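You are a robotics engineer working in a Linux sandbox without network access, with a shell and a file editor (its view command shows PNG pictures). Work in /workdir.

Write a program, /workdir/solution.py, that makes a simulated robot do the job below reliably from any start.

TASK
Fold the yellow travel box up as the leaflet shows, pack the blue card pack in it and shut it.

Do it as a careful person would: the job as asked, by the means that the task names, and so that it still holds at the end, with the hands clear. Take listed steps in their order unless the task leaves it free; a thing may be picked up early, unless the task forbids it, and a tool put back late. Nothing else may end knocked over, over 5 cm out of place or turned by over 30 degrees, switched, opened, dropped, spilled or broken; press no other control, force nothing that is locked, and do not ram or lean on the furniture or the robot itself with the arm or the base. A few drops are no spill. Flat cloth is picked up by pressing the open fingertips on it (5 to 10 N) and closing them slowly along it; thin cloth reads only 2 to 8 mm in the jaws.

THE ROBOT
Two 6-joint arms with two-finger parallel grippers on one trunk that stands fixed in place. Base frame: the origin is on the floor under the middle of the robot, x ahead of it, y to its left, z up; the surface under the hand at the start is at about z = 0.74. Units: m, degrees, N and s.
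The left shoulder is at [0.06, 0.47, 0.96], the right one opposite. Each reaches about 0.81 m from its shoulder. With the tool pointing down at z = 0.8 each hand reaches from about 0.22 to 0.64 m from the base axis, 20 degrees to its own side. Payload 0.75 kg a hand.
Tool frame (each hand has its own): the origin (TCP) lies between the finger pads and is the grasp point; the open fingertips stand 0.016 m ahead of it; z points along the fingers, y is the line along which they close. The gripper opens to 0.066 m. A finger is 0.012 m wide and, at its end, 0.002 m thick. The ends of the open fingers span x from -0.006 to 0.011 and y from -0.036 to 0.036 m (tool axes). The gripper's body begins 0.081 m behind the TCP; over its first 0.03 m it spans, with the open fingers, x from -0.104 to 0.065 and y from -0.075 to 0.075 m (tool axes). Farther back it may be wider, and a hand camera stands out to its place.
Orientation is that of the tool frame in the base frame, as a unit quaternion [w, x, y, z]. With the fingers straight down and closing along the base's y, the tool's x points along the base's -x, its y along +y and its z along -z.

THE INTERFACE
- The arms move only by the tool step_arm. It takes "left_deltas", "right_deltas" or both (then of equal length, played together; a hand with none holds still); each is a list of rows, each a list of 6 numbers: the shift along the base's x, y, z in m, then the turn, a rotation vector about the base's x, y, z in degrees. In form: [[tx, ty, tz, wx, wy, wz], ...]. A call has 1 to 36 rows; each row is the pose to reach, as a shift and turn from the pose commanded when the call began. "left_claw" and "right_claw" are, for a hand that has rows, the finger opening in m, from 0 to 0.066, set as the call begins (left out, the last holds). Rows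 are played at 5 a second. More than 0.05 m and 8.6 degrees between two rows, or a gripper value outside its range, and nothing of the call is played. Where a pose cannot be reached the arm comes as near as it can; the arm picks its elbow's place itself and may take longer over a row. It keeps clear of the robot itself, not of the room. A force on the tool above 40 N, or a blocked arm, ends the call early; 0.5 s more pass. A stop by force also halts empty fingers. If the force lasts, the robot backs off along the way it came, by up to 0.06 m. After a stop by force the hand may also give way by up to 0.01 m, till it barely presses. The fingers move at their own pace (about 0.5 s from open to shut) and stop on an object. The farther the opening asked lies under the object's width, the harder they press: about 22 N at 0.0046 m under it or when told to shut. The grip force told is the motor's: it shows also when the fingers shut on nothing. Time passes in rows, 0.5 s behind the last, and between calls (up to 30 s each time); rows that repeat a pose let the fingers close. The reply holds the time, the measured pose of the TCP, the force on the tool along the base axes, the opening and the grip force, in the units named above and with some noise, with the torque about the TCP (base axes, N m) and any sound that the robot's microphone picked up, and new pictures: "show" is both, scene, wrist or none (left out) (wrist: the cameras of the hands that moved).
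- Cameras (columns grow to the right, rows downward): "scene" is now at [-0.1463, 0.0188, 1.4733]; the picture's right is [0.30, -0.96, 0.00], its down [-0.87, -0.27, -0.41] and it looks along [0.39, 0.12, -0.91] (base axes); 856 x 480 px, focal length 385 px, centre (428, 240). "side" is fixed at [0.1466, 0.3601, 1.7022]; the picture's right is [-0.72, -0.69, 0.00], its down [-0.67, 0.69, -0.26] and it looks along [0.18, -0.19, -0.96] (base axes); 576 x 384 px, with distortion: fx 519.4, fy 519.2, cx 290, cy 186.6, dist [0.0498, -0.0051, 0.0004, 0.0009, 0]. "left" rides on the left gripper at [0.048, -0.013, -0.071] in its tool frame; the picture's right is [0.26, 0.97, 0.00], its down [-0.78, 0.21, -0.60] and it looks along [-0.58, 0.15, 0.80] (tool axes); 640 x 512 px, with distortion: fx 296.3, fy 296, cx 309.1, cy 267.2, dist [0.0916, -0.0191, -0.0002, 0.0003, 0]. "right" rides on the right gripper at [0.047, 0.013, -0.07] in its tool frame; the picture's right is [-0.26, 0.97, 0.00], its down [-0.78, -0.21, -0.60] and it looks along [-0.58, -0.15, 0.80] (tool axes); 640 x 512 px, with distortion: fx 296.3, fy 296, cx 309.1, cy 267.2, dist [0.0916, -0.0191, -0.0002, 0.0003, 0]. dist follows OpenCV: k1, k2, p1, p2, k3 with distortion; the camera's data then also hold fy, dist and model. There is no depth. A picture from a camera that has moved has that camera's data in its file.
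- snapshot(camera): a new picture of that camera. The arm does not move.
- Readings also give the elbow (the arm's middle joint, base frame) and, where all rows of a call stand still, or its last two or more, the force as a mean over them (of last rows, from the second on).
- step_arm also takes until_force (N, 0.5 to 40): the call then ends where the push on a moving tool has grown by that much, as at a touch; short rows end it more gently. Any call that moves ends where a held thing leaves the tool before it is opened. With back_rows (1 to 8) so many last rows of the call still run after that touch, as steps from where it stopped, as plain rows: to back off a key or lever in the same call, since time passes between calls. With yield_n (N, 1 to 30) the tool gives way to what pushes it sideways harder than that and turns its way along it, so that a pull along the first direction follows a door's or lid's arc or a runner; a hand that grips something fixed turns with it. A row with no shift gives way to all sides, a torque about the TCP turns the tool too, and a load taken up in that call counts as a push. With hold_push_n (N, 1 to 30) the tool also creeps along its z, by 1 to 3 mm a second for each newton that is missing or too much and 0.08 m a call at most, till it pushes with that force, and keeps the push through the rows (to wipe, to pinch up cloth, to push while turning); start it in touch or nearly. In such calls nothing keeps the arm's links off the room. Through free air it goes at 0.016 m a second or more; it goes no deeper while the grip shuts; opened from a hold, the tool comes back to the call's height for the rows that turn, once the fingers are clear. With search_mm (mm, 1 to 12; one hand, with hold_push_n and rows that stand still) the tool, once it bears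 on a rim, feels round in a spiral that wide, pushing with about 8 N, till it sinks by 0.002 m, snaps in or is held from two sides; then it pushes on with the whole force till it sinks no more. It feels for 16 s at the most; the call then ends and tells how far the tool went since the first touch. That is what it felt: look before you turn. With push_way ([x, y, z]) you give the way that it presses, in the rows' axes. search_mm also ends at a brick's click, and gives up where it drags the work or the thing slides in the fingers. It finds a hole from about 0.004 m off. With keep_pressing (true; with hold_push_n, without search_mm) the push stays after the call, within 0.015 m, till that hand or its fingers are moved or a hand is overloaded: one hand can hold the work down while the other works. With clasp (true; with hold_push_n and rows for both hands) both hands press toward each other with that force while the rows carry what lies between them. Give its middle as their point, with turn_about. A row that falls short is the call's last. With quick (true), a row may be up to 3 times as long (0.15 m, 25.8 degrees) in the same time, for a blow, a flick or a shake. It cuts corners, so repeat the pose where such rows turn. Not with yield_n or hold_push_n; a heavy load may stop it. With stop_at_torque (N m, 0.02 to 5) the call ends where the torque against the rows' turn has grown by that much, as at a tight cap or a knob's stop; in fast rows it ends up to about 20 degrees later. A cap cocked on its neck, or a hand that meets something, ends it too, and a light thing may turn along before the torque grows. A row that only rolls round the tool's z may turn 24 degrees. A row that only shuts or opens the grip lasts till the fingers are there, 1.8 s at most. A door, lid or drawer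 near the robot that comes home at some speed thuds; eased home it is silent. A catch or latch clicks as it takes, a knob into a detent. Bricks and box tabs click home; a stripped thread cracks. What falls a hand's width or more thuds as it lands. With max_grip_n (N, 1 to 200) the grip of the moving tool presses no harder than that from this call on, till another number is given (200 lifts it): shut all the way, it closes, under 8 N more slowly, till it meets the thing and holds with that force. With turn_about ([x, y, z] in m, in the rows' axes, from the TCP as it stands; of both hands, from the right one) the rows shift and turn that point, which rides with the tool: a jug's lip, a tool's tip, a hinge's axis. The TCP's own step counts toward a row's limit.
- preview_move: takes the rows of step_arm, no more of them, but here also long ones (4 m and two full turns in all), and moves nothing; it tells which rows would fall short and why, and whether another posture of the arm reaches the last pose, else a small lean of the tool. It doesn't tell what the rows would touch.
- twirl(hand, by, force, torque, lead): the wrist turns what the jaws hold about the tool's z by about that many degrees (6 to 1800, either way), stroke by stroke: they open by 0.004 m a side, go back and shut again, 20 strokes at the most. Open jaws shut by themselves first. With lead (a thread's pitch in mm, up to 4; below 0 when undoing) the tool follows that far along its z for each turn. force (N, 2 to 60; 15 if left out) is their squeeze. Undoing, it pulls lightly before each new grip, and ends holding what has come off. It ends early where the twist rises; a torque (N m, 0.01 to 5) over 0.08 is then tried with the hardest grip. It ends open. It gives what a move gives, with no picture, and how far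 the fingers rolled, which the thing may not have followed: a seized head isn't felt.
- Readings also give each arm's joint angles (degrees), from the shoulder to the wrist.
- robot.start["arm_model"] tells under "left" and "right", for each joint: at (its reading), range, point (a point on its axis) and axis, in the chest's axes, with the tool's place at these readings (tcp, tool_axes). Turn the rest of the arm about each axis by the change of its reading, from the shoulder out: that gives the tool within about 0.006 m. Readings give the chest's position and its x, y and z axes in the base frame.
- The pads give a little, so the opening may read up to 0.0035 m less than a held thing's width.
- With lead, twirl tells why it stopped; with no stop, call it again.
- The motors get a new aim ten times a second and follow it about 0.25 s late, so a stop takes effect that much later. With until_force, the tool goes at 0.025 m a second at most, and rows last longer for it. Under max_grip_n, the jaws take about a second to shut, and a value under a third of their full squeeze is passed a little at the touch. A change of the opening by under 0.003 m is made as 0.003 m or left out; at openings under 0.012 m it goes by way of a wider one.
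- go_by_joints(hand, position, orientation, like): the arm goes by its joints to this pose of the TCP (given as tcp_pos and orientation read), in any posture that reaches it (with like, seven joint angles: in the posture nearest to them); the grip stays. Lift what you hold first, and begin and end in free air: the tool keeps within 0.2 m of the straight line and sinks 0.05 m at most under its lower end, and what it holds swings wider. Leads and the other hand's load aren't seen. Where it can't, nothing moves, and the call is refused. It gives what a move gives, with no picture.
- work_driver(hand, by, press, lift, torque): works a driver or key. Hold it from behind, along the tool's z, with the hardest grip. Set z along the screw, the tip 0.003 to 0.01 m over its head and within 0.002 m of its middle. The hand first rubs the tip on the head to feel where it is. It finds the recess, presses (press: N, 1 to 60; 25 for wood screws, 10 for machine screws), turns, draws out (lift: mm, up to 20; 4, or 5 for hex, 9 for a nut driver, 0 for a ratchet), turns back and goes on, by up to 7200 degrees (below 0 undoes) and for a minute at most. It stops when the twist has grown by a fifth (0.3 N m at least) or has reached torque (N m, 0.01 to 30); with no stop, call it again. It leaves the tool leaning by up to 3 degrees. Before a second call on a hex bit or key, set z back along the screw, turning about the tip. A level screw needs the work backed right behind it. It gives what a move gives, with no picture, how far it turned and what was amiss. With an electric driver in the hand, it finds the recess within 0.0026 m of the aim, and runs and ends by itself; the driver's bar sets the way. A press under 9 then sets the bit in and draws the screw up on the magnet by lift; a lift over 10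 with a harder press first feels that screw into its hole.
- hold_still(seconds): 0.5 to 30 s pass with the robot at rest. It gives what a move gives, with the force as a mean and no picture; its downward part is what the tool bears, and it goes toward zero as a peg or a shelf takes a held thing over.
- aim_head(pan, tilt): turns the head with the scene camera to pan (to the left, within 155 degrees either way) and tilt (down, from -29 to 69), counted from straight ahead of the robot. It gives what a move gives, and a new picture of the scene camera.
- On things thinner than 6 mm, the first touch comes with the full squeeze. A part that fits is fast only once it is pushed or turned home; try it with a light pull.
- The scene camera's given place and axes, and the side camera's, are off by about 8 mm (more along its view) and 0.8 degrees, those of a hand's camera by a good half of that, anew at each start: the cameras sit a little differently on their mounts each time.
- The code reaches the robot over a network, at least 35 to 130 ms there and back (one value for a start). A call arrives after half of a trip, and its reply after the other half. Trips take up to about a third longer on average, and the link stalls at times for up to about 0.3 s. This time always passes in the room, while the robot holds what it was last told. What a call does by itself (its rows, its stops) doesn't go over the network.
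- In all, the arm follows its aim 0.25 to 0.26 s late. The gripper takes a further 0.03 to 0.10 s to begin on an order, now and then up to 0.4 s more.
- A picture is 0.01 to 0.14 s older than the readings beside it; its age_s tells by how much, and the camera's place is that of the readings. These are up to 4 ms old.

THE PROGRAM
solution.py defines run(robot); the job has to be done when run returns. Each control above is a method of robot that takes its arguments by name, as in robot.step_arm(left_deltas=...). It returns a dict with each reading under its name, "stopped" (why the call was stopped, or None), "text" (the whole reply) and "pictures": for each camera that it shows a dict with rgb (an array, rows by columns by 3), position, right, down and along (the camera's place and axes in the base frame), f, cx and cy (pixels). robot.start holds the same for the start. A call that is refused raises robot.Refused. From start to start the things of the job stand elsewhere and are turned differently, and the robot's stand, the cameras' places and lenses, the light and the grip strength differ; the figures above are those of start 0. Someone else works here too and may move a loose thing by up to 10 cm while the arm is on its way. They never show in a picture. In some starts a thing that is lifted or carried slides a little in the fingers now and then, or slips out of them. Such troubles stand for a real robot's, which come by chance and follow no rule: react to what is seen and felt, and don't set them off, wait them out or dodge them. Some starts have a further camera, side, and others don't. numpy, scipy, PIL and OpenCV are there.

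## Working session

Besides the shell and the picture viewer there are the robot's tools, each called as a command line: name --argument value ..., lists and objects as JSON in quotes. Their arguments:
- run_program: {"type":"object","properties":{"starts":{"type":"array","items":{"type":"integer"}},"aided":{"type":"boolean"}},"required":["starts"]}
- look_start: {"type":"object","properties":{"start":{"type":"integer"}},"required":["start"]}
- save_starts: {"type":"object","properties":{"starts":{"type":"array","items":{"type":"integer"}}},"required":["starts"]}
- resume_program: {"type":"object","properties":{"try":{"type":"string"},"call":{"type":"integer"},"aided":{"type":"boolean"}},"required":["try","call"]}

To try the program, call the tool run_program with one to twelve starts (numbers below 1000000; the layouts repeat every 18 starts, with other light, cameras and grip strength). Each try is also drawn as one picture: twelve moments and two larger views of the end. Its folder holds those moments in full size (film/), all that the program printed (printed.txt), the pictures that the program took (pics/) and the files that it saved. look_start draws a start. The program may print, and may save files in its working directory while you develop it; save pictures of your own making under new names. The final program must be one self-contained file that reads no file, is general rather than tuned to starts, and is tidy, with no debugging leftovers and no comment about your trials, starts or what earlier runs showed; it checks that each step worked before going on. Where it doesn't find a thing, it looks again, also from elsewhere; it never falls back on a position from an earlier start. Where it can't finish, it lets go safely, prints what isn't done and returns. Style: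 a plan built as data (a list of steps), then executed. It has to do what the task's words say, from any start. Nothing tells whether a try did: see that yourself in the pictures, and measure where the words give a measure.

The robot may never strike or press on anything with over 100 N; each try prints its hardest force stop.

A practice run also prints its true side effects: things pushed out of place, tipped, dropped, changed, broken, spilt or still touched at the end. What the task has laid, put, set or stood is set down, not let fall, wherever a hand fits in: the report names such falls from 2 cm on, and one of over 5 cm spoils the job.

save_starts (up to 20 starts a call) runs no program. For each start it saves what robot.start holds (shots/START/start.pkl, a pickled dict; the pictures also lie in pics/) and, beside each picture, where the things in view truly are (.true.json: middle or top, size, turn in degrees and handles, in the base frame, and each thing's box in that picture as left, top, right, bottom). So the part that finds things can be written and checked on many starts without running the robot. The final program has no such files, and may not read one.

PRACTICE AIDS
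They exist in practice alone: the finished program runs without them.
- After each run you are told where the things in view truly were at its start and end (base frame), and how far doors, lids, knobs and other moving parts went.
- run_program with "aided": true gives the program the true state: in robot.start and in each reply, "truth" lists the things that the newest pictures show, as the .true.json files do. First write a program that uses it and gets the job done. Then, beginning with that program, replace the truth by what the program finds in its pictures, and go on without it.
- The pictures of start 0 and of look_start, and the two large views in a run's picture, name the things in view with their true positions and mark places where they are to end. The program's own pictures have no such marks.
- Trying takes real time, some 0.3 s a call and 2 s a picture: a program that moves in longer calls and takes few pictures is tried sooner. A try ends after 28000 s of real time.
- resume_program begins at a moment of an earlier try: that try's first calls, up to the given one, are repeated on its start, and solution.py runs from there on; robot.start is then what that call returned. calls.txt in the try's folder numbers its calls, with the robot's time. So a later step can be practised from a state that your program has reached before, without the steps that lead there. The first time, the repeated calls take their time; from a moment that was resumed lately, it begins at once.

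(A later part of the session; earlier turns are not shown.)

```bash
cd /workdir; sed -n 1130,1345p solution.py; echo .....; sed -n 1545,1785p solution.py
```

```text
        def exits(q):
            here = arm.kinematics.pose(q)
            ways = [[], [drawn_back(here, 0.05)], [raised(here, 0.06)], [raised(here, 0.13)]]
            ways += [[first, Pose(first.p + [-0.02, 0.1 * SIDE[hand], 0.03], first.R)] for first in ways[1] + ways[2]]
            ways += [way + [parking(hand)] for way in ways[:4]]
            ways += [[drawn_back(here, 0.03), Pose(drawn_back(here, 0.07).p + [-0.03, 0.03 * SIDE[hand], 0], here.R)]]
            tracks = [[q] + [arm.kinematics.posture(stop)[0] for stop in way] for way in ways]
            return [track for track in tracks if np.abs(np.diff(track[:2], axis=0)).sum() < 3 or len(track) == 2]

        def length(stops):
            return (np.abs(np.diff(stops, axis=0)) * [3, 3, 3, 1, 1, 1]).max(1).sum() + 0.05 * len(stops)

        @lru_cache
        def leg(a, b):
            steps = np.linspace(a, b, 2 + int(length([a, b]) / (5 * DEG)))
            return steps, min(map(spare, steps))

        best = (-np.inf, None)
        for stops in sorted((a + b[::-1] for a, b in product(exits(start), exits(goal))), key=length):
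            legs = [leg(tuple(a), tuple(b)) for a, b in zip(stops, stops[1:])]
            clear = min(clear for _, clear in legs)
            if clear > best[0]:
                best = (clear, np.vstack([steps for steps, _ in legs]))
            if clear >= 1:
                break
        if best[0] < 0.5 * 0.6 ** self.attempt:
            raise Failed(f"the {hand} hand has no clear way")
        if width < arm.width - 3 * MM:
            self.grip(hand, width, 1)
        more = arm.adrift or width > narrow + 3 * MM
        self.swing(hand, best[1], **({} if more else options))
        if arm.adrift:
            self.jump(hand, arm.command, like=self.reply[hand + "_joint angles"])
        if more:
            self.move({hand: [pose]}, grip={hand: width}, pause=2, **options)

    def sweep(self, hand, poses, width):
        """The clouds of an arm that goes through these poses."""
        return [arm_cloud(self.arms[hand].kinematics, q, width) for q in self.track(hand, poses)[0]]

    def on_box(self, pose, force=(0, 0, 0)):
        """A stop given in the box's frame."""
        frame = self.belief.frame()
        return frame @ pose, frame.R @ force

    def picture(self, camera):
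        fresh = camera in self.reply.get("pictures", {})
        return self.view(camera, self.reply if fresh else None)

    def fit_box(self, view, slid=2 * MM):
        """Fits the box to a picture, allowing for ever larger slides. Tells whether it fits."""
        belief = self.belief
        before, best = (belief.x, belief.P), None
        for spread, crept in ((slid, 1.2 * DEG), (slid + 4 * MM, 3 * DEG), (slid + 12 * MM, 6 * DEG)):
            belief.x, belief.P = before[0].copy(), before[1].copy()
            belief.doubt(spread, crept)
            agree = belief.fit(view, belief.box_edges)
            if best is None or agree.sum() > 1.15 * best[0].sum() + 5:
                best = (agree, belief.x, belief.P)
            if best[0].sum() > 0.8 * len(best[0]):
                break
        fits = best[0].sum() >= 0.45 * len(best[0]) - 5
        belief.x, belief.P = best[1:] if fits else before
        return fits

    def look(self, camera, slid=2 * MM):
        if not any(self.fit_box(self.picture(each), slid) for each in (camera, "scene")):
            raise Failed("the box is not where it was")

    def viewpoints(self, hand, crease):
        """Cameras that show a crease's panel: as they stand, and then the hand's from above and from the side."""
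        yield hand
        yield "scene"
        for leans, towards in (((10, 25), (90, 135, 180)), ((50, 40), (90, 65, 115))):
            middle, ways = self.belief.poses()[crease](PANELS[crease].middle()), []
            choices = product(enumerate(leans), enumerate(towards), range(-180, 180, 45), (0.08, 0.12))
            for (k, lean), (j, toward), heading, away in choices:
                pose = drawn_back(hand_at(middle, attitude(heading, lean, toward * SIDE[hand])), away)
                ways.append(((k + j + 50 * away) * MM + 0.01 * abs(self.aim(hand).gap(pose)[1]), [pose], pose))
            try:
                room = Room(self.surroundings(), self.box(), arm=[self.body(other(hand))])
                self.travel(hand, self.choose(hand, ways, WIDE_OPEN, room, 15 * MM, True), WIDE_OPEN, show="wrist")
            except Failed:
                continue
            yield hand

    def measure(self, hand, crease, expected):
        """Finds a crease's angle afresh, from more pictures until they leave no doubt."""
        belief, degrees = self.belief, np.arange(-46 if crease == "lid" else -2, 130, 2.0)
        support, fits = -np.minimum(((degrees - expected) / 12) ** 2, 3), False
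        belief.expect(crease, expected, 6)
        for camera in self.viewpoints(hand, crease):
            view, before = self.picture(camera), (belief.x.copy(), belief.P.copy())
            fitted = self.fit_box(view)
            support += belief.support(view, crease, degrees)
            peak = degrees[support.argmax()]
            if abs(peak - belief.angle(crease)[0]) > 4:
                belief.x, belief.P = before
                belief.expect(crease, peak, 3)
                fitted = self.fit_box(view)
            fits |= fitted
            if fitted and support.max() > support[np.abs(degrees - peak) > 10].max() + 8:
                break
        if not fits:
            raise Failed("the box is not where it was")

    def scenes(self):
        """Pictures of the table from the head, turned in several ways."""
        for pan, tilt in ((5, 55), (25, 50), (-20, 50)):
            self.take(self.robot.aim_head(pan=pan, tilt=tilt))
            yield self.picture("scene")

    def locate_box(self, headings):
        """Finds the box anywhere on the table, and the leaflet beyond it. Returns the picture that shows them."""
        for view in self.scenes():
            for tried in (headings, np.arange(-6, 7, 2)):
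                score, *place = find_box(self.belief, view, self.belief.heading() + tried)
                if score > 0.25:
                    self.belief.place(*place, 10 * MM, 2 * DEG)
            if score > 0.25 and self.fit_box(view):
                return view
        raise Failed("the box is not to be seen")

    def locate_pack(self, camera):
        """Finds the pack with a camera or, failing that, from the head. Tells whether it lay where expected."""
        def views():
            yield self.picture(camera)
            for hand in HANDS:
                self.park(hand)
            yield from self.scenes()

        for k, view in enumerate(views()):
            score, pose = max((find_pack(self.belief, view, stance) for stance in STANCES), key=lambda fit: fit[0])
            if score > 0.7:
                before, self.pack = self.pack, pose
                return k == 0 and before is not None and before.gap(pose)[0] < 0.03
        raise Failed("the pack is not to be seen")

    def withdraw(self):
        """Gets both hands off the box, whatever they were doing, and parks them."""
        self.holder = None
        for hand, arm in self.arms.items():
            box = np.vstack([self.box(), self.belief.frame()(PANEL_CLOUDS["floor"])])
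            if self.crowds(hand, box, 0.03) or self.aim(hand).p[2] < TABLE_Z + 0.05:
                self.move({hand: [self.tool(hand)]}, grip={hand: max(arm.width, 0.014)}, pause=2, max_grip_n=200)
                for way_out in (drawn_back, raised):
                    with suppress(Failed):
                        self.move({hand: [way_out(self.aim(hand), 0.06)]}, speed=0.05)
                        break
        for hand in HANDS:
            try:
                self.park(hand)
            except Failed:
                with suppress(Failed):
                    self.move({hand: [raised(self.aim(hand), 0.08)]})
                self.jump(hand, parking(hand))

    def let_go(self):
        """Lifts the hand that holds the box down."""
        hand, self.holder = self.holder, None
        if hand:
            here = self.aim(hand)
            self.move({hand: [raised(here, 2 * MM), drawn_back(raised(here, 12 * MM), 15 * MM)]}, speed=0.06)

    def park(self, hand):
        if self.holder == hand:
            self.let_go()
        if self.aim(hand).gap(parking(hand))[0] > 0.03:
            self.travel(hand, parking(hand))

    def holding(self, hand, spot):
        return self.holder == hand and np.allclose(spot.p, self.held.p) and np.allclose(spot.R, self.held.R)

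    def pick_hold(self, hand, holds, arm, *clouds):
        """The best of some ways to press the box down that is clear of the other arm and of some clouds."""
        frame, ways = self.belief.frame(), []
        for (u, v), (cost, R) in product(product(holds.us, holds.vs), pressing_attitudes(hand)):
            if not holds.span or abs(R[2, 1]) < 0.01:
                spot = hand_at(np.array([u, v, 1]) * MM, R)
                cost += (0.1 * abs(u - holds.us[0]) + 0.2 * abs(v - holds.vs[0]) - 5 * self.holding(hand, spot)) * MM
                ways.append((cost, [frame @ drawn_back(spot, back * MM) for back in (0, 20, 75)], spot))
        return self.choose(hand, ways, holds.span, Room(self.surroundings(), self.box(), *clouds, arm=arm),
                           ample=12 * MM)

    def touch_down(self, poses, force):
        """Lowers hands until they press on what lies near their poses. Returns how much higher each found it."""
        rise = dict.fromkeys(poses, 0.0)
        self.move({hand: [raised(pose, 6 * MM)] for hand, pose in poses.items()}, speed=0.06)
        for _ in range(5):
            self.move({hand: [(raised(pose, rise[hand]), -force * Z)] for hand, pose in poses.items()}, speed=0.03)
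            misses = {hand: (self.tool(hand)(TIP_Z * Z) - self.aim(hand)(TIP_Z * Z))[2] for hand in poses}
            rise = {hand: rise[hand] + misses[hand] for hand in poses}
            if min(misses.values()) > -0.8 * MM:
                break
        return rise

    def press_down(self, hand, spot):
        self.move({hand: [self.on_box(drawn_back(spot, 8 * MM)), self.on_box(spot, -7 * Z)]}, speed=0.04)
        self.move({hand: [(self.tool(hand), -HOLDING * Z)]})
        self.holder, self.held = hand, spot

    def hold(self, hand, holds, *obstacles):
        """Has a hand hold the box down, clear of the other arm's sweep and of some clouds."""
        spot = self.pick_hold(hand, holds, *obstacles)
        if self.holding(hand, spot):
            return
        self.let_go()
        poses = [self.belief.frame() @ each for each in (spot, drawn_back(spot, 20 * MM))]
        if self.crowds(other(hand), np.vstack(self.sweep(hand, poses, holds.span))):
            self.park(other(hand))
        self.travel(hand, poses[1], holds.span, show="wrist")
        self.look(hand)
        self.press_down(hand, spot)


# ---------------------------------------------------------------- the job
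.....

    def pack_is_clear(self):
        return np.linalg.norm(self.pack.p[:2] - PACK_SPOT) < 0.04

    def limit(self, spot):
        """How far out the leaflet lets the box's middle lie."""
        cloud = np.vstack([pose(PANEL_CLOUDS[name]) for name, pose in fold(Pose(), self.belief.angles()).items()])
        foot = self.leaflet[np.abs(self.leaflet[:, 1] - spot.y) < 0.15, 0].min(initial=1)
        return foot - max(spot.room, (cloud @ [1, 0, -0.15]).max() + spot.gap)

    def frame_at(self, spot):
        return Pose([min(spot.x, self.limit(spot)), spot.y, self.belief.frame().p[2]])

    def lies_at(self, spot, slack=1.0):
        shift, turned = self.belief.frame().gap(self.frame_at(spot))
        clear = self.belief.frame().p[0] < self.limit(spot) + 9 * MM
        return shift < slack * 15 * MM and turned < slack * 5 * DEG and clear

    def drag_box(self, spot):
        """Slides the box to a spot, square to the robot, under the closed fingers of both hands."""
        def spots(hand):
            if self.belief.angle(hand + " outer")[0] < 5:
                return [(0, 150, 1), (0, 115, 1), (140, 95, 1)][:3 if self.belief.angle("back")[0] < 5 else 2]
            return [(-10, 86.5, 48)] if self.belief.angle(hand + " top")[0] > 80 else [(-20, 55, 1), (0, 55, 1)]

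        self.let_go()
        self.park("right")
        frame, goal, grips = self.belief.frame(), self.frame_at(spot), {}
        frames, lifts = [frame.toward(goal, share) for share in (0, 0, 0.5, 1, 1)], (0.04, 0, 0, 0, 0.07)
        rooms = [Room(self.surroundings(), box_cloud(each, self.belief.angles())) for each in frames]
        for hand in HANDS:
            ways, beside = [], Room(arm=[frame(grip(gripper_cloud(0))) for grip in grips.values()])
            for (k, (u, v, w)), (cost, R) in product(enumerate(spots(hand)), pressing_attitudes(hand)):
                grip = hand_at(np.array([u, v * SIDE[hand], w]) * MM, R)
                if beside.clearance(frame(grip(gripper_cloud(0, False)))) > 15 * MM:
                    ways.append((cost + k * 2 * MM,
                                 [raised(each @ grip, lift) for each, lift in zip(frames, lifts)], grip))
            grips[hand] = self.choose(hand, ways, 0, rooms)
            self.travel(hand, raised(frame @ grips[hand], 0.04), 0, show="wrist")
            self.look(hand)
        frame = self.belief.frame()
        frames = [frame.toward(goal, share) for share in np.linspace(0, 1, 5)]
        paths = {}
        for hand, rise in self.touch_down({hand: frame @ grip for hand, grip in grips.items()}, 8).items():
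            grip = raised(grips[hand], rise)
            pull = 2.5 * unit((goal @ grip).p - (frame @ grip).p) - 8 * Z
            paths[hand] = [(each @ grip, pull) for each in frames] + [(goal @ grip, -8 * Z)]
        self.move(paths, speed=0.05, spin=15)
        self.move({hand: [raised(self.aim(hand), 4 * MM), raised(self.aim(hand), 0.07)] for hand in HANDS},
                  show="wrist")
        self.belief.place(*goal.p[:2], 0, 10 * MM, 4 * DEG)
        for hand in HANDS:
            self.look(hand, 0)

    def plan_lift(self, hand, flap, angles, *entry):
        """Picks the way round for the hand, which comes in by `entry`. Also gives what the other hand must avoid."""
        frame, ways = self.belief.frame(), []
        for flip in (1, -1):
            poses = [frame @ flap.stop(angle, flip, *more)[0] for angle, *more in [*entry, *zip(angles)]]
            middle = frame(np.array([np.mean(flap.holds.us), np.mean(flap.holds.vs), 0]) * MM)
            ways.append((4 * MM * (poses[0].R[:, 0] @ (middle - poses[0].p) < 0), poses, (flip, poses)))
        flip, poses = self.choose(hand, ways, flap.width,
                                  Room(self.surroundings(), self.box(but=moved_by(flap.crease))))
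        return flip, [self.sweep(hand, poses, flap.width)] + [self.box({flap.crease: angle}) for angle in angles]

    def swing_up(self, hand, flap, flip, first, last, dwell):
        """Swings a flap up from one angle to another, holds it there a while and lets it spring back."""
        def stop(angle):
            pose, push = flap.stop(angle, flip)
            line, out = self.held.p - pose([TIP_X, flip * flap.width / 2, TIP_Z]), bearing(flap.out)
            aside = np.cross(Z, out) * np.clip(line @ np.cross(Z, out) / abs(line @ out), -1, 1)
            return self.on_box(pose, push - flap.steer * min(0, push @ out) * aside)

        for a, b in zip((first, 30, 90, 130), (30, 90, 130, last)):
            a, b = max(a, first), min(b, last)
            if a < b:
                glance = 60 < b < last - 15
                self.move({hand: [stop(each) for each in np.linspace(a, b, 7)]}, speed=0.03, spin=20,
                          show="wrist" if glance else "none")
                if glance:
                    self.belief.expect(flap.crease, b - 4, 8)
                    self.fit_box(self.picture(hand))
        self.take(self.robot.hold_still(seconds=dwell))
        rest = 4 + (0.44 + 0.0065 * dwell) * last
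        self.belief.expect_all({flap.crease: rest} | flap.stirs)
        self.move({hand: [self.on_box(flap.stop(each, flip)[0]) for each in np.linspace(last, max(5, rest - 16), 6)]},
                  speed=0.06)
        self.move({hand: [drawn_back(self.aim(hand), (flap.depth + 24) * MM)]}, show="wrist")
        self.measure(hand, flap.crease, rest)

    def raise_flap(self, hand, flap, angles, dwell):
        """Reaches under a flap that stands off the table, and swings it up to the first angle there is room for."""
        first, shift = self.belief.angle(flap.crease)[0] - 10, flap.depth * MM * bearing(flap.out)
        for angle in angles:
            try:
                flip, obstacles = self.plan_lift(hand, flap, np.linspace(first, angle, 6), (first, None, shift))
                self.hold(other(hand), flap.holds, *obstacles)
                break
            except NoRoom:
                if angle == angles[-1]:
                    raise
        outside = flap.stop(first, flip, shift=shift)[0]
        self.travel(hand, self.belief.frame() @ raised(outside, 20 * MM), flap.width, show="wrist")
        self.look(hand)
        for pose in (raised(outside, 3 * MM), flap.stop(first, flip)[0]):
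            self.move({hand: [self.on_box(pose)]}, speed=0.03)
        self.swing_up(hand, flap, flip, first, angle, dwell)

    def tip_and_raise(self, hand, flap, angle, dwell):
        """While the other hand tips the box back by its lid, a fingertip slips under a flap; then it swings it up."""
        if self.belief.angle(flap.crease)[0] > 20:
            return self.raise_flap(hand, flap, (angle,), dwell)
        helper, first, shift = other(hand), 15, flap.depth * MM * bearing(flap.out)

        def tipping(way, *tilts):
            back = self.belief.angles()["back"]
            lids = [fold(self.belief.frame(), self.belief.angles() | {"back": back - tilt * DEG})["lid"]
                    for tilt in tilts]
            return [hand_at(lid(way[0] * MM), self.belief.frame().R @ way[1]) for lid in lids]

        self.let_go()
        flip, obstacles = self.plan_lift(hand, flap, np.linspace(first, angle, 7), (first, None, shift))
        spot, ways = self.pick_hold(helper, flap.holds, *obstacles), []
        for (k, (u, v)), (cost, R) in product(enumerate(product((200, 235), (15, 40))), pressing_attitudes(helper)):
            way = np.array([u, v * SIDE[helper], 2]), R
            ways.append((cost + k * MM, tipping(way, -2, -9), way))
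        way = self.choose(helper, ways, 0, Room(self.surroundings(), self.box(), arm=obstacles[0][:2]), 12 * MM)
        outside = flap.stop(first, flip, shift=shift)[0]
        self.travel(hand, self.belief.frame() @ raised(outside, 20 * MM), flap.width, show="wrist")
        self.look(hand)
        self.move({hand: [self.on_box(outside)]}, speed=0.04)
        self.travel(helper, tipping(way, -15)[0], 0, show="wrist")
        self.belief.expect("back", self.belief.angle("back")[0], 5)
        self.look(helper)
        self.move({helper: tipping(way, -4, 3, 10 + 2 * self.attempt)}, speed=0.04)
        self.move({hand: [self.on_box(flap.stop(first, flip)[0])]}, speed=0.03)
        self.move({helper: tipping(way, 3, -4, -12)}, speed=0.03)
        self.travel(helper, self.belief.frame() @ drawn_back(spot, 25 * MM), 0)
        self.press_down(helper, spot)
        self.belief.expect(flap.crease, first, 6)
        self.look(hand, 4 * MM)
        self.swing_up(hand, flap, flip, first, angle, dwell)

    def scoop(self, hand, flap, angle):
        """Works a fingertip under the edge of a flat flap and bends it up a little."""
        out = bearing(flap.out)
        along, start = np.cross(Z, out) * np.sign(flap.slide), -abs(flap.slide)
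        flip, obstacles = self.plan_lift(hand, flap, np.linspace(0, angle, 4),
                                         (0, 4, (start * along + 10 * out + 24 * Z) * MM, 0),
                                         (0, 4, start * MM * along, 0))
        self.hold(other(hand), flap.holds, *obstacles)

        def stop(lean, way, away, height, push=0, down=0, drag=0):
            pose = flap.stop(0, flip, lean, (way * along + away * out + (height - 1) * Z) * MM, 0)[0]
            return self.on_box(pose, drag * along - push * out - down * Z)

        def felt(lean):
            tip = [TIP_X, flip * flap.width / 2, TIP_Z]
            miss = self.belief.frame().R.T @ (self.tool(hand)(tip) - stop(lean, 0, 0, 0)[0](tip)) / MM
            return miss @ along, miss @ out, miss[2]

        def braced(push):
            return self.aim(other(hand)), self.on_box(Pose(), max(0, push - 5) * out - HOLDING * Z)[1]

        self.travel(hand, stop(4, start, 10, 25)[0], flap.width, show="wrist")
        self.look(hand)
        lean, (rise, force) = flap.lean[0], flap.rub
        for push in force + np.arange(3):
            self.move({hand: [stop(4, start, 6, 8)]})
            self.move({hand: [stop(4, start, 5, 0, 0, 4), stop(4, start, 0, 0, 6, 4),
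                              stop(4, start, 0, 0, max(6, push), 3)],
                       other(hand): [braced(0), braced(0), braced(push)]}, speed=0.02)
            way, away, table = felt(4)
            self.move({hand: [stop(4, way, away - height ** 2 / 80, table + height, push - height / 6)
                              for height in np.linspace(0, rise, 4)]}, speed=0.01)
            self.move({hand: [stop(4, way, away + 1, table + rise - 1), stop(4, way, away + 7, table + rise)],
                       other(hand): [braced(0)]}, speed=0.012)
            self.move({hand: [stop(10, start, away + 5, table, 0, 4), stop(10, start, away, table, 6, 4)]}, speed=0.02)
            self.move({hand: [stop(12, start * 0.8, away, table, 5, 3, 3), stop(lean, 0, away - 4, table, 5, 2, 3)]},
                      speed=0.015, spin=15)
            if felt(lean)[1] < away - 2.2:
                break
            self.move({hand: [stop(lean, 0, away + 3, table + 1), stop(lean, 0, away + 8, table + 8)]}, speed=0.03)
        else:
            raise Failed("the fingertip did not get under the card")
        self.belief.expect(flap.crease, 4, 4)
        self.look(hand)
        self.swing_up(hand, flap, flip, 8, angle, 2)

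    def sweep_round(self, hand, sweep):
        """Leads a panel round its crease with the closed fingers on its outer face, holds it there and lets it go."""
        name, angle, now = sweep.crease, sweep.angle + 3 * self.attempt, self.belief.angle(sweep.crease)[0]
        margin = 10 * MM / np.linalg.norm(np.cross(PANELS[name].axis, sweep.spot(0) - PANELS[name].pivot)) / DEG

        def stops(a, b, variant, push=0):
            angles = np.linspace(a, b, 2 + int(abs(b - a) / 10))
            return [sweep.stop(self.belief, each, SIDE[hand], variant, push) for each in angles]

        ways = []
        for variant in product((0, -20, 20), (0, -6, 6), (0, -12, 12, 24)):
            poses = [pose for pose, _ in stops(now - margin, angle, variant)][::-2][::-1]
            ways.append((np.abs(variant) @ [0.1, 0.3, 0.2] * MM, poses, (variant, poses)))
        variant, poses = self.choose(hand, ways, 0, Room(self.surroundings(), self.box(but=moved_by(name))),
                                     3 * MM, True)
        self.hold(other(hand), sweep.holds, self.sweep(hand, poses, 0),
                  *[self.box({name: each}) for each in np.linspace(now, angle, 6)])
        self.travel(hand, drawn_back(stops(now - margin, now, variant)[0][0], 0.06), 0, show="wrist")
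        self.look(hand)
        self.move({hand: stops(now - margin, now, variant)[:1]}, speed=0.06)
        self.move({hand: stops(now, angle, variant, sweep.force)}, speed=0.05)
        self.take(self.robot.hold_still(seconds=sweep.dwell))
        self.belief.expect_all({name: sweep.rest * angle} | sweep.stirs)
        self.move({hand: stops(angle, (sweep.rest - 0.05) * angle - margin, variant)}, speed=0.06)
        self.move({hand: [drawn_back(self.aim(hand), 0.06)]}, show="wrist")
        self.measure(hand, name, sweep.rest * angle)

    def twist(self, hand, twist):
        """Pinches a panel from its side, bends it by the wrist, holds it there and lets it go."""
        side, ways = SIDE[hand], []
        legs, (bent, rest) = list(zip([{}] + twist.path, twist.path[:-1])), twist.path[-2:]
        for (k, slant), flip in product(enumerate(twist.slants), (1, -1)):
            grip = hand_at(np.array([twist.spot[0], twist.spot[1] * side, 0]) * MM,
                           pointing(bearing(-side * (90 + slant)), flip * Z))
            poses = [pose for a, b in legs for pose, _ in twist.stops(self.belief, grip, a, b)]
            ways.append((k * MM, [drawn_back(poses[0], 0.07)] + poses, (grip, poses)))
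        grip, poses = self.choose(hand, ways, 0.04, Room(self.surroundings(), self.box(but=moved_by("lid"))))
        if twist.holds:
            self.hold(other(hand), twist.holds, self.sweep(hand, poses, 0.04), *[self.box(each) for each in twist.path])
        else:
            self.let_go()
            self.park(other(hand))
        self.travel(hand, drawn_back(poses[0], 0.075), 0.05, show="wrist")
        self.look(hand)
        self.move({hand: twist.stops(self.belief, grip, {}, {})[:1]}, speed=0.06)
        self.move({hand: [self.aim(hand)]}, grip={hand: 0}, pause=4)
        self.move({hand: [stop for a, b in legs for stop in twist.stops(self.belief, grip, a, b, 1)]}, speed=0.05)
        self.take(self.robot.hold_still(seconds=twist.dwell))
        self.move({hand: twist.stops(self.belief, grip, bent, rest, 0.5)}, speed=0.05)
        self.move({hand: [self.aim(hand)]}, grip={hand: 0.04}, pause=3)
        self.belief.expect_all(rest)
        self.move({hand: [drawn_back(self.aim(hand), 0.075)]}, show="wrist")
```

```bash
cd /workdir; sed -n 1970,2145p solution.py
```

```text
        return self.packed

    def squeeze_wing(self, hand, holds):
        """Slides the open fingers over the lid's edge, so that one tips the wing in, and squeezes it toward the lid."""
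        side, gap, ways = SIDE[hand], 21 - 2 * self.attempt, []

        def stop(way, v, ahead, push=0):
            slant, flip = way
            lid = self.belief.poses()["lid"]
            grip = hand_at(np.array([175, v * side, ahead]) * MM, pointing(bearing(-side * (90 + slant)), flip * Z))
            return lid @ grip, lid.R @ (-side * push * Y)

        path = [(118, 4), (100, 5, 0.5), (90, 11, 2), (80, 13, 3.5), (64, 13, 3), (44, gap / 2, 2)]
        for way in product((15, 5, 25), (1, -1)):
            poses = [stop(way, *row)[0] for row in [(170, 4)] + path]
            ways.append((abs(way[0] - 15) * 0.1 * MM, poses, (way, poses)))
        way, poses = self.choose(hand, ways, 0.05, Room(self.surroundings(), self.box(but=moved_by("lid"))))
        self.hold(other(hand), holds, self.sweep(hand, poses, 0.05), self.box({hand + " wing": 150}))
        self.travel(hand, poses[0], 0.032, show="wrist")
        self.look(hand)
        self.move({hand: [stop(way, *path[0])]})
        for part in (path[:3], path[3:5]):
            self.move({hand: [stop(way, *row) for row in part]}, speed=0.03)
        self.move({hand: [stop(way, *path[5])]}, speed=0.02, grip={hand: gap * MM}, pause=2)
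        self.take(self.robot.hold_still(seconds=15))
        self.move({hand: [stop(way, 46, 20)]}, grip={hand: 0.056}, speed=0.03, pause=1)
        self.belief.expect(hand + " wing", 86, 6)
        self.move({hand: [stop(way, 150, 20)]}, show="wrist")
        self.measure(hand, hand + " wing", 86)

    def tuck_in(self, hand):
        """With the other hand behind the box, two fingers astride the lid's front edge lead the tuck flap in and
        press the lid shut."""
        back, side, width, reach = other(hand), SIDE[hand], 42 * MM, 31 * MM
        self.let_go()

        def stop(way, lid, tuck, force=0, opening=width, shift=(0, 0, 0)):
            flip, aside = way
            poses = fold(Pose(), {"back": 90 * DEG, "lid": lid * DEG, "tuck": tuck * DEG})
            behind = np.sqrt(width ** 2 - (reach * np.sin(tuck * DEG)) ** 2) - reach * np.cos(tuck * DEG)
            front = poses["tuck"]([0.2127 + reach, -10 * MM * side, -CARD / 2])
            rear = poses["lid"]([0.2127 - behind, -10 * MM * side, -CARD / 2 - 1 * MM])
            lean = max(0, np.arcsin(unit(rear - front)[2]) / DEG)
            pose = hand_at(front + np.array(shift) * MM, turn(-side * aside * DEG * X) @ attitude(flip * 90, lean, 180),
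                           flip, width)
            pose = pose @ Pose([0, flip * (opening - width) / 2, 0])
            return self.on_box(pose, force * poses["tuck"].R[:, 2] + 1.5 * poses["lid"].R[:, 2] * (force > 0))

        def pressing(lid, lean, opening=width, force=2):
            flip, aside = way
            rear = fold(Pose(), {"back": 90 * DEG, "lid": lid * DEG})["lid"]([0.175, -10 * MM * side, -CARD / 2])
            R = turn(-side * aside * DEG * X) @ attitude(flip * 90, lean, 180)
            return self.on_box(hand_at(rear, R, -flip, opening), -force * Z)

        lid, tuck = self.belief.angle("lid")[0], self.belief.angle("tuck")[0]
        path = [(lid, tuck, 0, width, (-3, 0, 14)), (lid, tuck, 0), (lid + 5, tuck + 15, 1), (50, 82, 3), (57, 96, 3),
                (61, 104, 3), (64, 106, 3), (71, 104, 3)]
        ways = []
        for way in product((1, -1), (10, 20, 0)):
            poses = [stop(way, *row)[0] for row in path]
            ways.append((abs(way[1] - 10) * 0.1 * MM, poses, (way, poses)))
        way, poses = self.choose(hand, ways, WIDE_OPEN, Room(self.surroundings(), self.box(but=moved_by("lid"))))
        ways = []
        for heading, lean, toward in product((-40, -20, 60, -120), (35, 45), (50, 65)):
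            pose = hand_at(np.array([60.5, -10 * side, 36]) * MM, attitude(-heading * side, lean, -toward * side))
            ways.append((0, [self.belief.frame() @ pose], pose))
        brace = self.choose(back, ways, 0, Room(self.surroundings(), self.box(), arm=self.sweep(hand, poses, width)))
        self.park(hand)
        self.travel(back, self.belief.frame() @ Pose(brace.p + [0.015, 0, 0.015], brace.R), 0, show="wrist")
        self.look(back)
        self.move({back: [self.on_box(brace)]}, speed=0.04)
        self.travel(hand, raised(poses[0], 0.03), width, show="wrist")
        self.look(hand)
        self.move({hand: [stop(way, *row) for row in path[:2]]}, speed=0.04)
        more = {each: np.zeros(3) for each in HANDS}
        for part in (path[2:4], path[4:5], path[5:6], path[6:7], path[6:7], path[7:]):
            stops = [stop(way, *row) for row in part]
            self.move({hand: [(pose, push + more[hand]) for pose, push in stops],
                       back: [(self.on_box(brace)[0], more[back] - 0.7 * push * [1, 1, 0]) for _, push in stops]},
                      speed=0.03)
            for each in HANDS:
                more[each] = more[each] + 0.7 * self.arms[each].lacking()
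        self.move({hand: [pressing(72, 18), pressing(74, 8)], back: [self.on_box(brace)]}, speed=0.03)
        self.move({hand: [pressing(74, 8, WIDE_OPEN)]}, grip={hand: WIDE_OPEN}, speed=0.03, pause=1)
        self.move({hand: [pressing(82, 8, WIDE_OPEN), pressing(90, 8, WIDE_OPEN, 6)]}, speed=0.02, pause=3)
        self.take(self.robot.hold_still(seconds=15))
        self.move({hand: [raised(self.aim(hand), 0.004), raised(self.aim(hand), 0.07)],
                   back: [self.on_box(Pose(brace.p + [0.008, 0, 0.004], brace.R)),
                          self.on_box(Pose(brace.p + [0.015, 0, 0.04], brace.R))]}, speed=0.05, show="wrist")
        self.belief.expect("tuck", 90, 4)
        self.measure(hand, "lid", 90)
        if self.belief.angle("lid")[0] < 70:
            self.measure(hand, "tuck", 55)

    def press_lid(self, hand):
        """Presses the closed fingers down on the lid near its front edge, and sees that it stays down."""
        spot = np.array([-35, 10 * SIDE[hand], 47]) * MM
        ways = [(cost, [self.belief.frame() @ hand_at(spot, R)], hand_at(spot, R))
                for cost, R in pressing_attitudes(hand)
                if abs(R[0, 1]) > 0.9 and abs(R[1, 2]) < 0.1]
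        pose = self.choose(hand, ways, 0, Room(self.surroundings(), self.box(), arm=[self.body(other(hand))]))
        self.travel(hand, self.belief.frame() @ raised(pose, 0.06), WIDE_OPEN, show="wrist")
        self.look(hand)
        self.move({hand: [self.on_box(raised(pose, 0.03))]}, grip={hand: 0}, pause=2)
        self.move({hand: [self.on_box(raised(pose, 6 * MM)), self.on_box(pose, -(6 + 2 * self.attempt) * Z)]},
                  speed=0.03, pause=30)
        self.move({hand: [self.on_box(raised(pose, 2 * MM)), self.on_box(raised(pose, 0.03))]})
        self.move({hand: [self.on_box(raised(pose, 0.07))]}, grip={hand: WIDE_OPEN}, pause=2, show="wrist")
        self.measure(hand, "lid", 90)
        if not self.meets({"lid": (77, 100)}):
            raise Failed("the lid stands ajar")


WING = Flap("left wing", (160, 120.5), 90, 0.08, Holds((170, 150, 135), (0, 20, -25, -50)),
            lean={0: 35}, back={0: 5, 15: 8}, squeeze={10: 3, 30: 1.5}, slide=22, rub=(13, 9))
BACK = Flap("back", (165, 82.8), 90, 0.19, Holds((0, -20, -40), (0, -20, -40, -60)),
            lean={0: 52}, back={0: 1, 10: 8, 25: 13, 45: 18}, squeeze={15: 1.5, 60: 0.5}, depth=50, lowest=2)
FRONT = Flap("front", (-102, 62), 180, 0.19, Holds((20, 33, 10), (0, -15, -30, -45, -60)),
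             lean={0: 28, 40: 25, 70: 25, 153: 42}, back={0: 10, 80: 11}, squeeze={5: 3, 25: 1.5, 50: 0}, steer=0.7,
             stirs={"left front ear": -13, "right front ear": -13})

BESIDE_FLOOR = Holds((-12, -24, 0), (-110, -120, -130, -150), 0.05)
BACK_OVER = Sweep("back", 158, 2, [(180, 70), (180, 70), (130, 68)], [(160, 58, 105), (160, 55, 72), (168, 50, 66)],
                  BESIDE_FLOOR, rest=0.57,
                  stirs={"lid": 7, "front": 78, "left back ear": -11, "right back ear": -11, "left wing": 14})
BACK_HALF = Sweep("back", 118, 2, [(180, 70), (180, 70), (160, 69)], [(160, 58, 105), (160, 56, 80), (164, 52, 69)],
                  BESIDE_FLOOR, rest=0.57)
FRONT_NUDGE = Sweep("front", 96, 3, [(-92, 50)] * 2, [(-80, 25, 120)] * 2,
                    Holds((0, -15, 15, -30), (20, 0, -25, -45, -65, -115, -140)), 1, 0.92)


def lid_back(angle):
    return Twist("lid", (122, 64), (35, 25, 45),
                 [{"back": 92, "lid": 0}, {"back": 92, "lid": -angle}, {"back": 91, "lid": -0.55 * angle}],
                 (-4, 0, 0), Holds((-20, -35, -5), (0, 25, -25, 45, -45)), 5)


FLOOR_FRONT = Holds((-20, -35), (45, 60, -45, -60))
TUCK = Twist("tuck", (236, 60), (28, 22), [{"tuck": 92}, {"tuck": 48}], (0, 0, 0), FLOOR_FRONT, 1)
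LID_DOWN = Twist("tuck", (236, 60), (18, 12, 25), [{"lid": 52}, {"lid": 28}], (0, 0, -4), None, 10)


def wing(hand):
    return Twist(hand + " wing", (175, 103), (42, 45, 38, 52, 58), [{hand + " wing": 85}, {hand + " wing": 45}],
                 (0, 0, 0), FLOOR_FRONT, 5)


def ear(hand, wall):
    side, way = SIDE[hand], {"front": -1, "back": 1}[wall]
    spots = [(way * u, side * v) for u, v in ((64, 130), (74, 129), (68, 129))]
    tilts = {"front": [(-25, 46, 104), (0, 48, 108), (20, 45, 85)],
             "back": [(-50, 45, 78), (-40, 45, 90), (5, 47, 110)]}[wall]
    holds = Holds((0, -15, 15, -30), (0, 20, -25, -45, -65)).on(side)
    return Sweep(f"{hand} {wall} ear", 148, 1.2, spots, tilts, holds)


def side_flap(hand):
    side = SIDE[hand]
    return Flap(hand + " outer", (-8, 187.5 * side), 90 * side, 0.13,
                Holds((-15, -25, 0, 15), (0, -20, -30, -40)).on(side),
                lean={0: 30}, back={0: 6, 35: 9, 80: 14}, squeeze={10: 3, 30: 2, 60: 0}, slide=-16 * side, rub=(6, 5),
                width=0.056)


# The inner fingertip's way in rolling a side wall over: v, w (mm), lean, opening (mm), push along v and w (N).
ROLL_OVER = [(92, 82, 30, 50, -2.5, 0), (73, 79, 30, 50, -2.5, -1.5), (61, 68, 30, 50, -1.5, -2.5),
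             (57, 59, 30, 50, 0, -3)]
ROLL_AGAIN = [(100, 68, 32, 66, 0, 0), (85, 63, 32, 66, 0, 0), (62, 62, 32, 66, -1, 0), (47, 64, 30, 66, -2.5, 0)]
FOLD_DOWN = [(54, 49, 22, 42, 0, -3), (55, 39, 13, 38, 0, -3), (60, 28, 9, 33, 0, -2.5), (66, 18, 6, 27, 0, -2),
             (73, 11, 3, 19, 0, -1), (85, 9, 0, 6, 0, 0)]


# ---------------------------------------------------------------- the plan

@dataclass
class Step:
```

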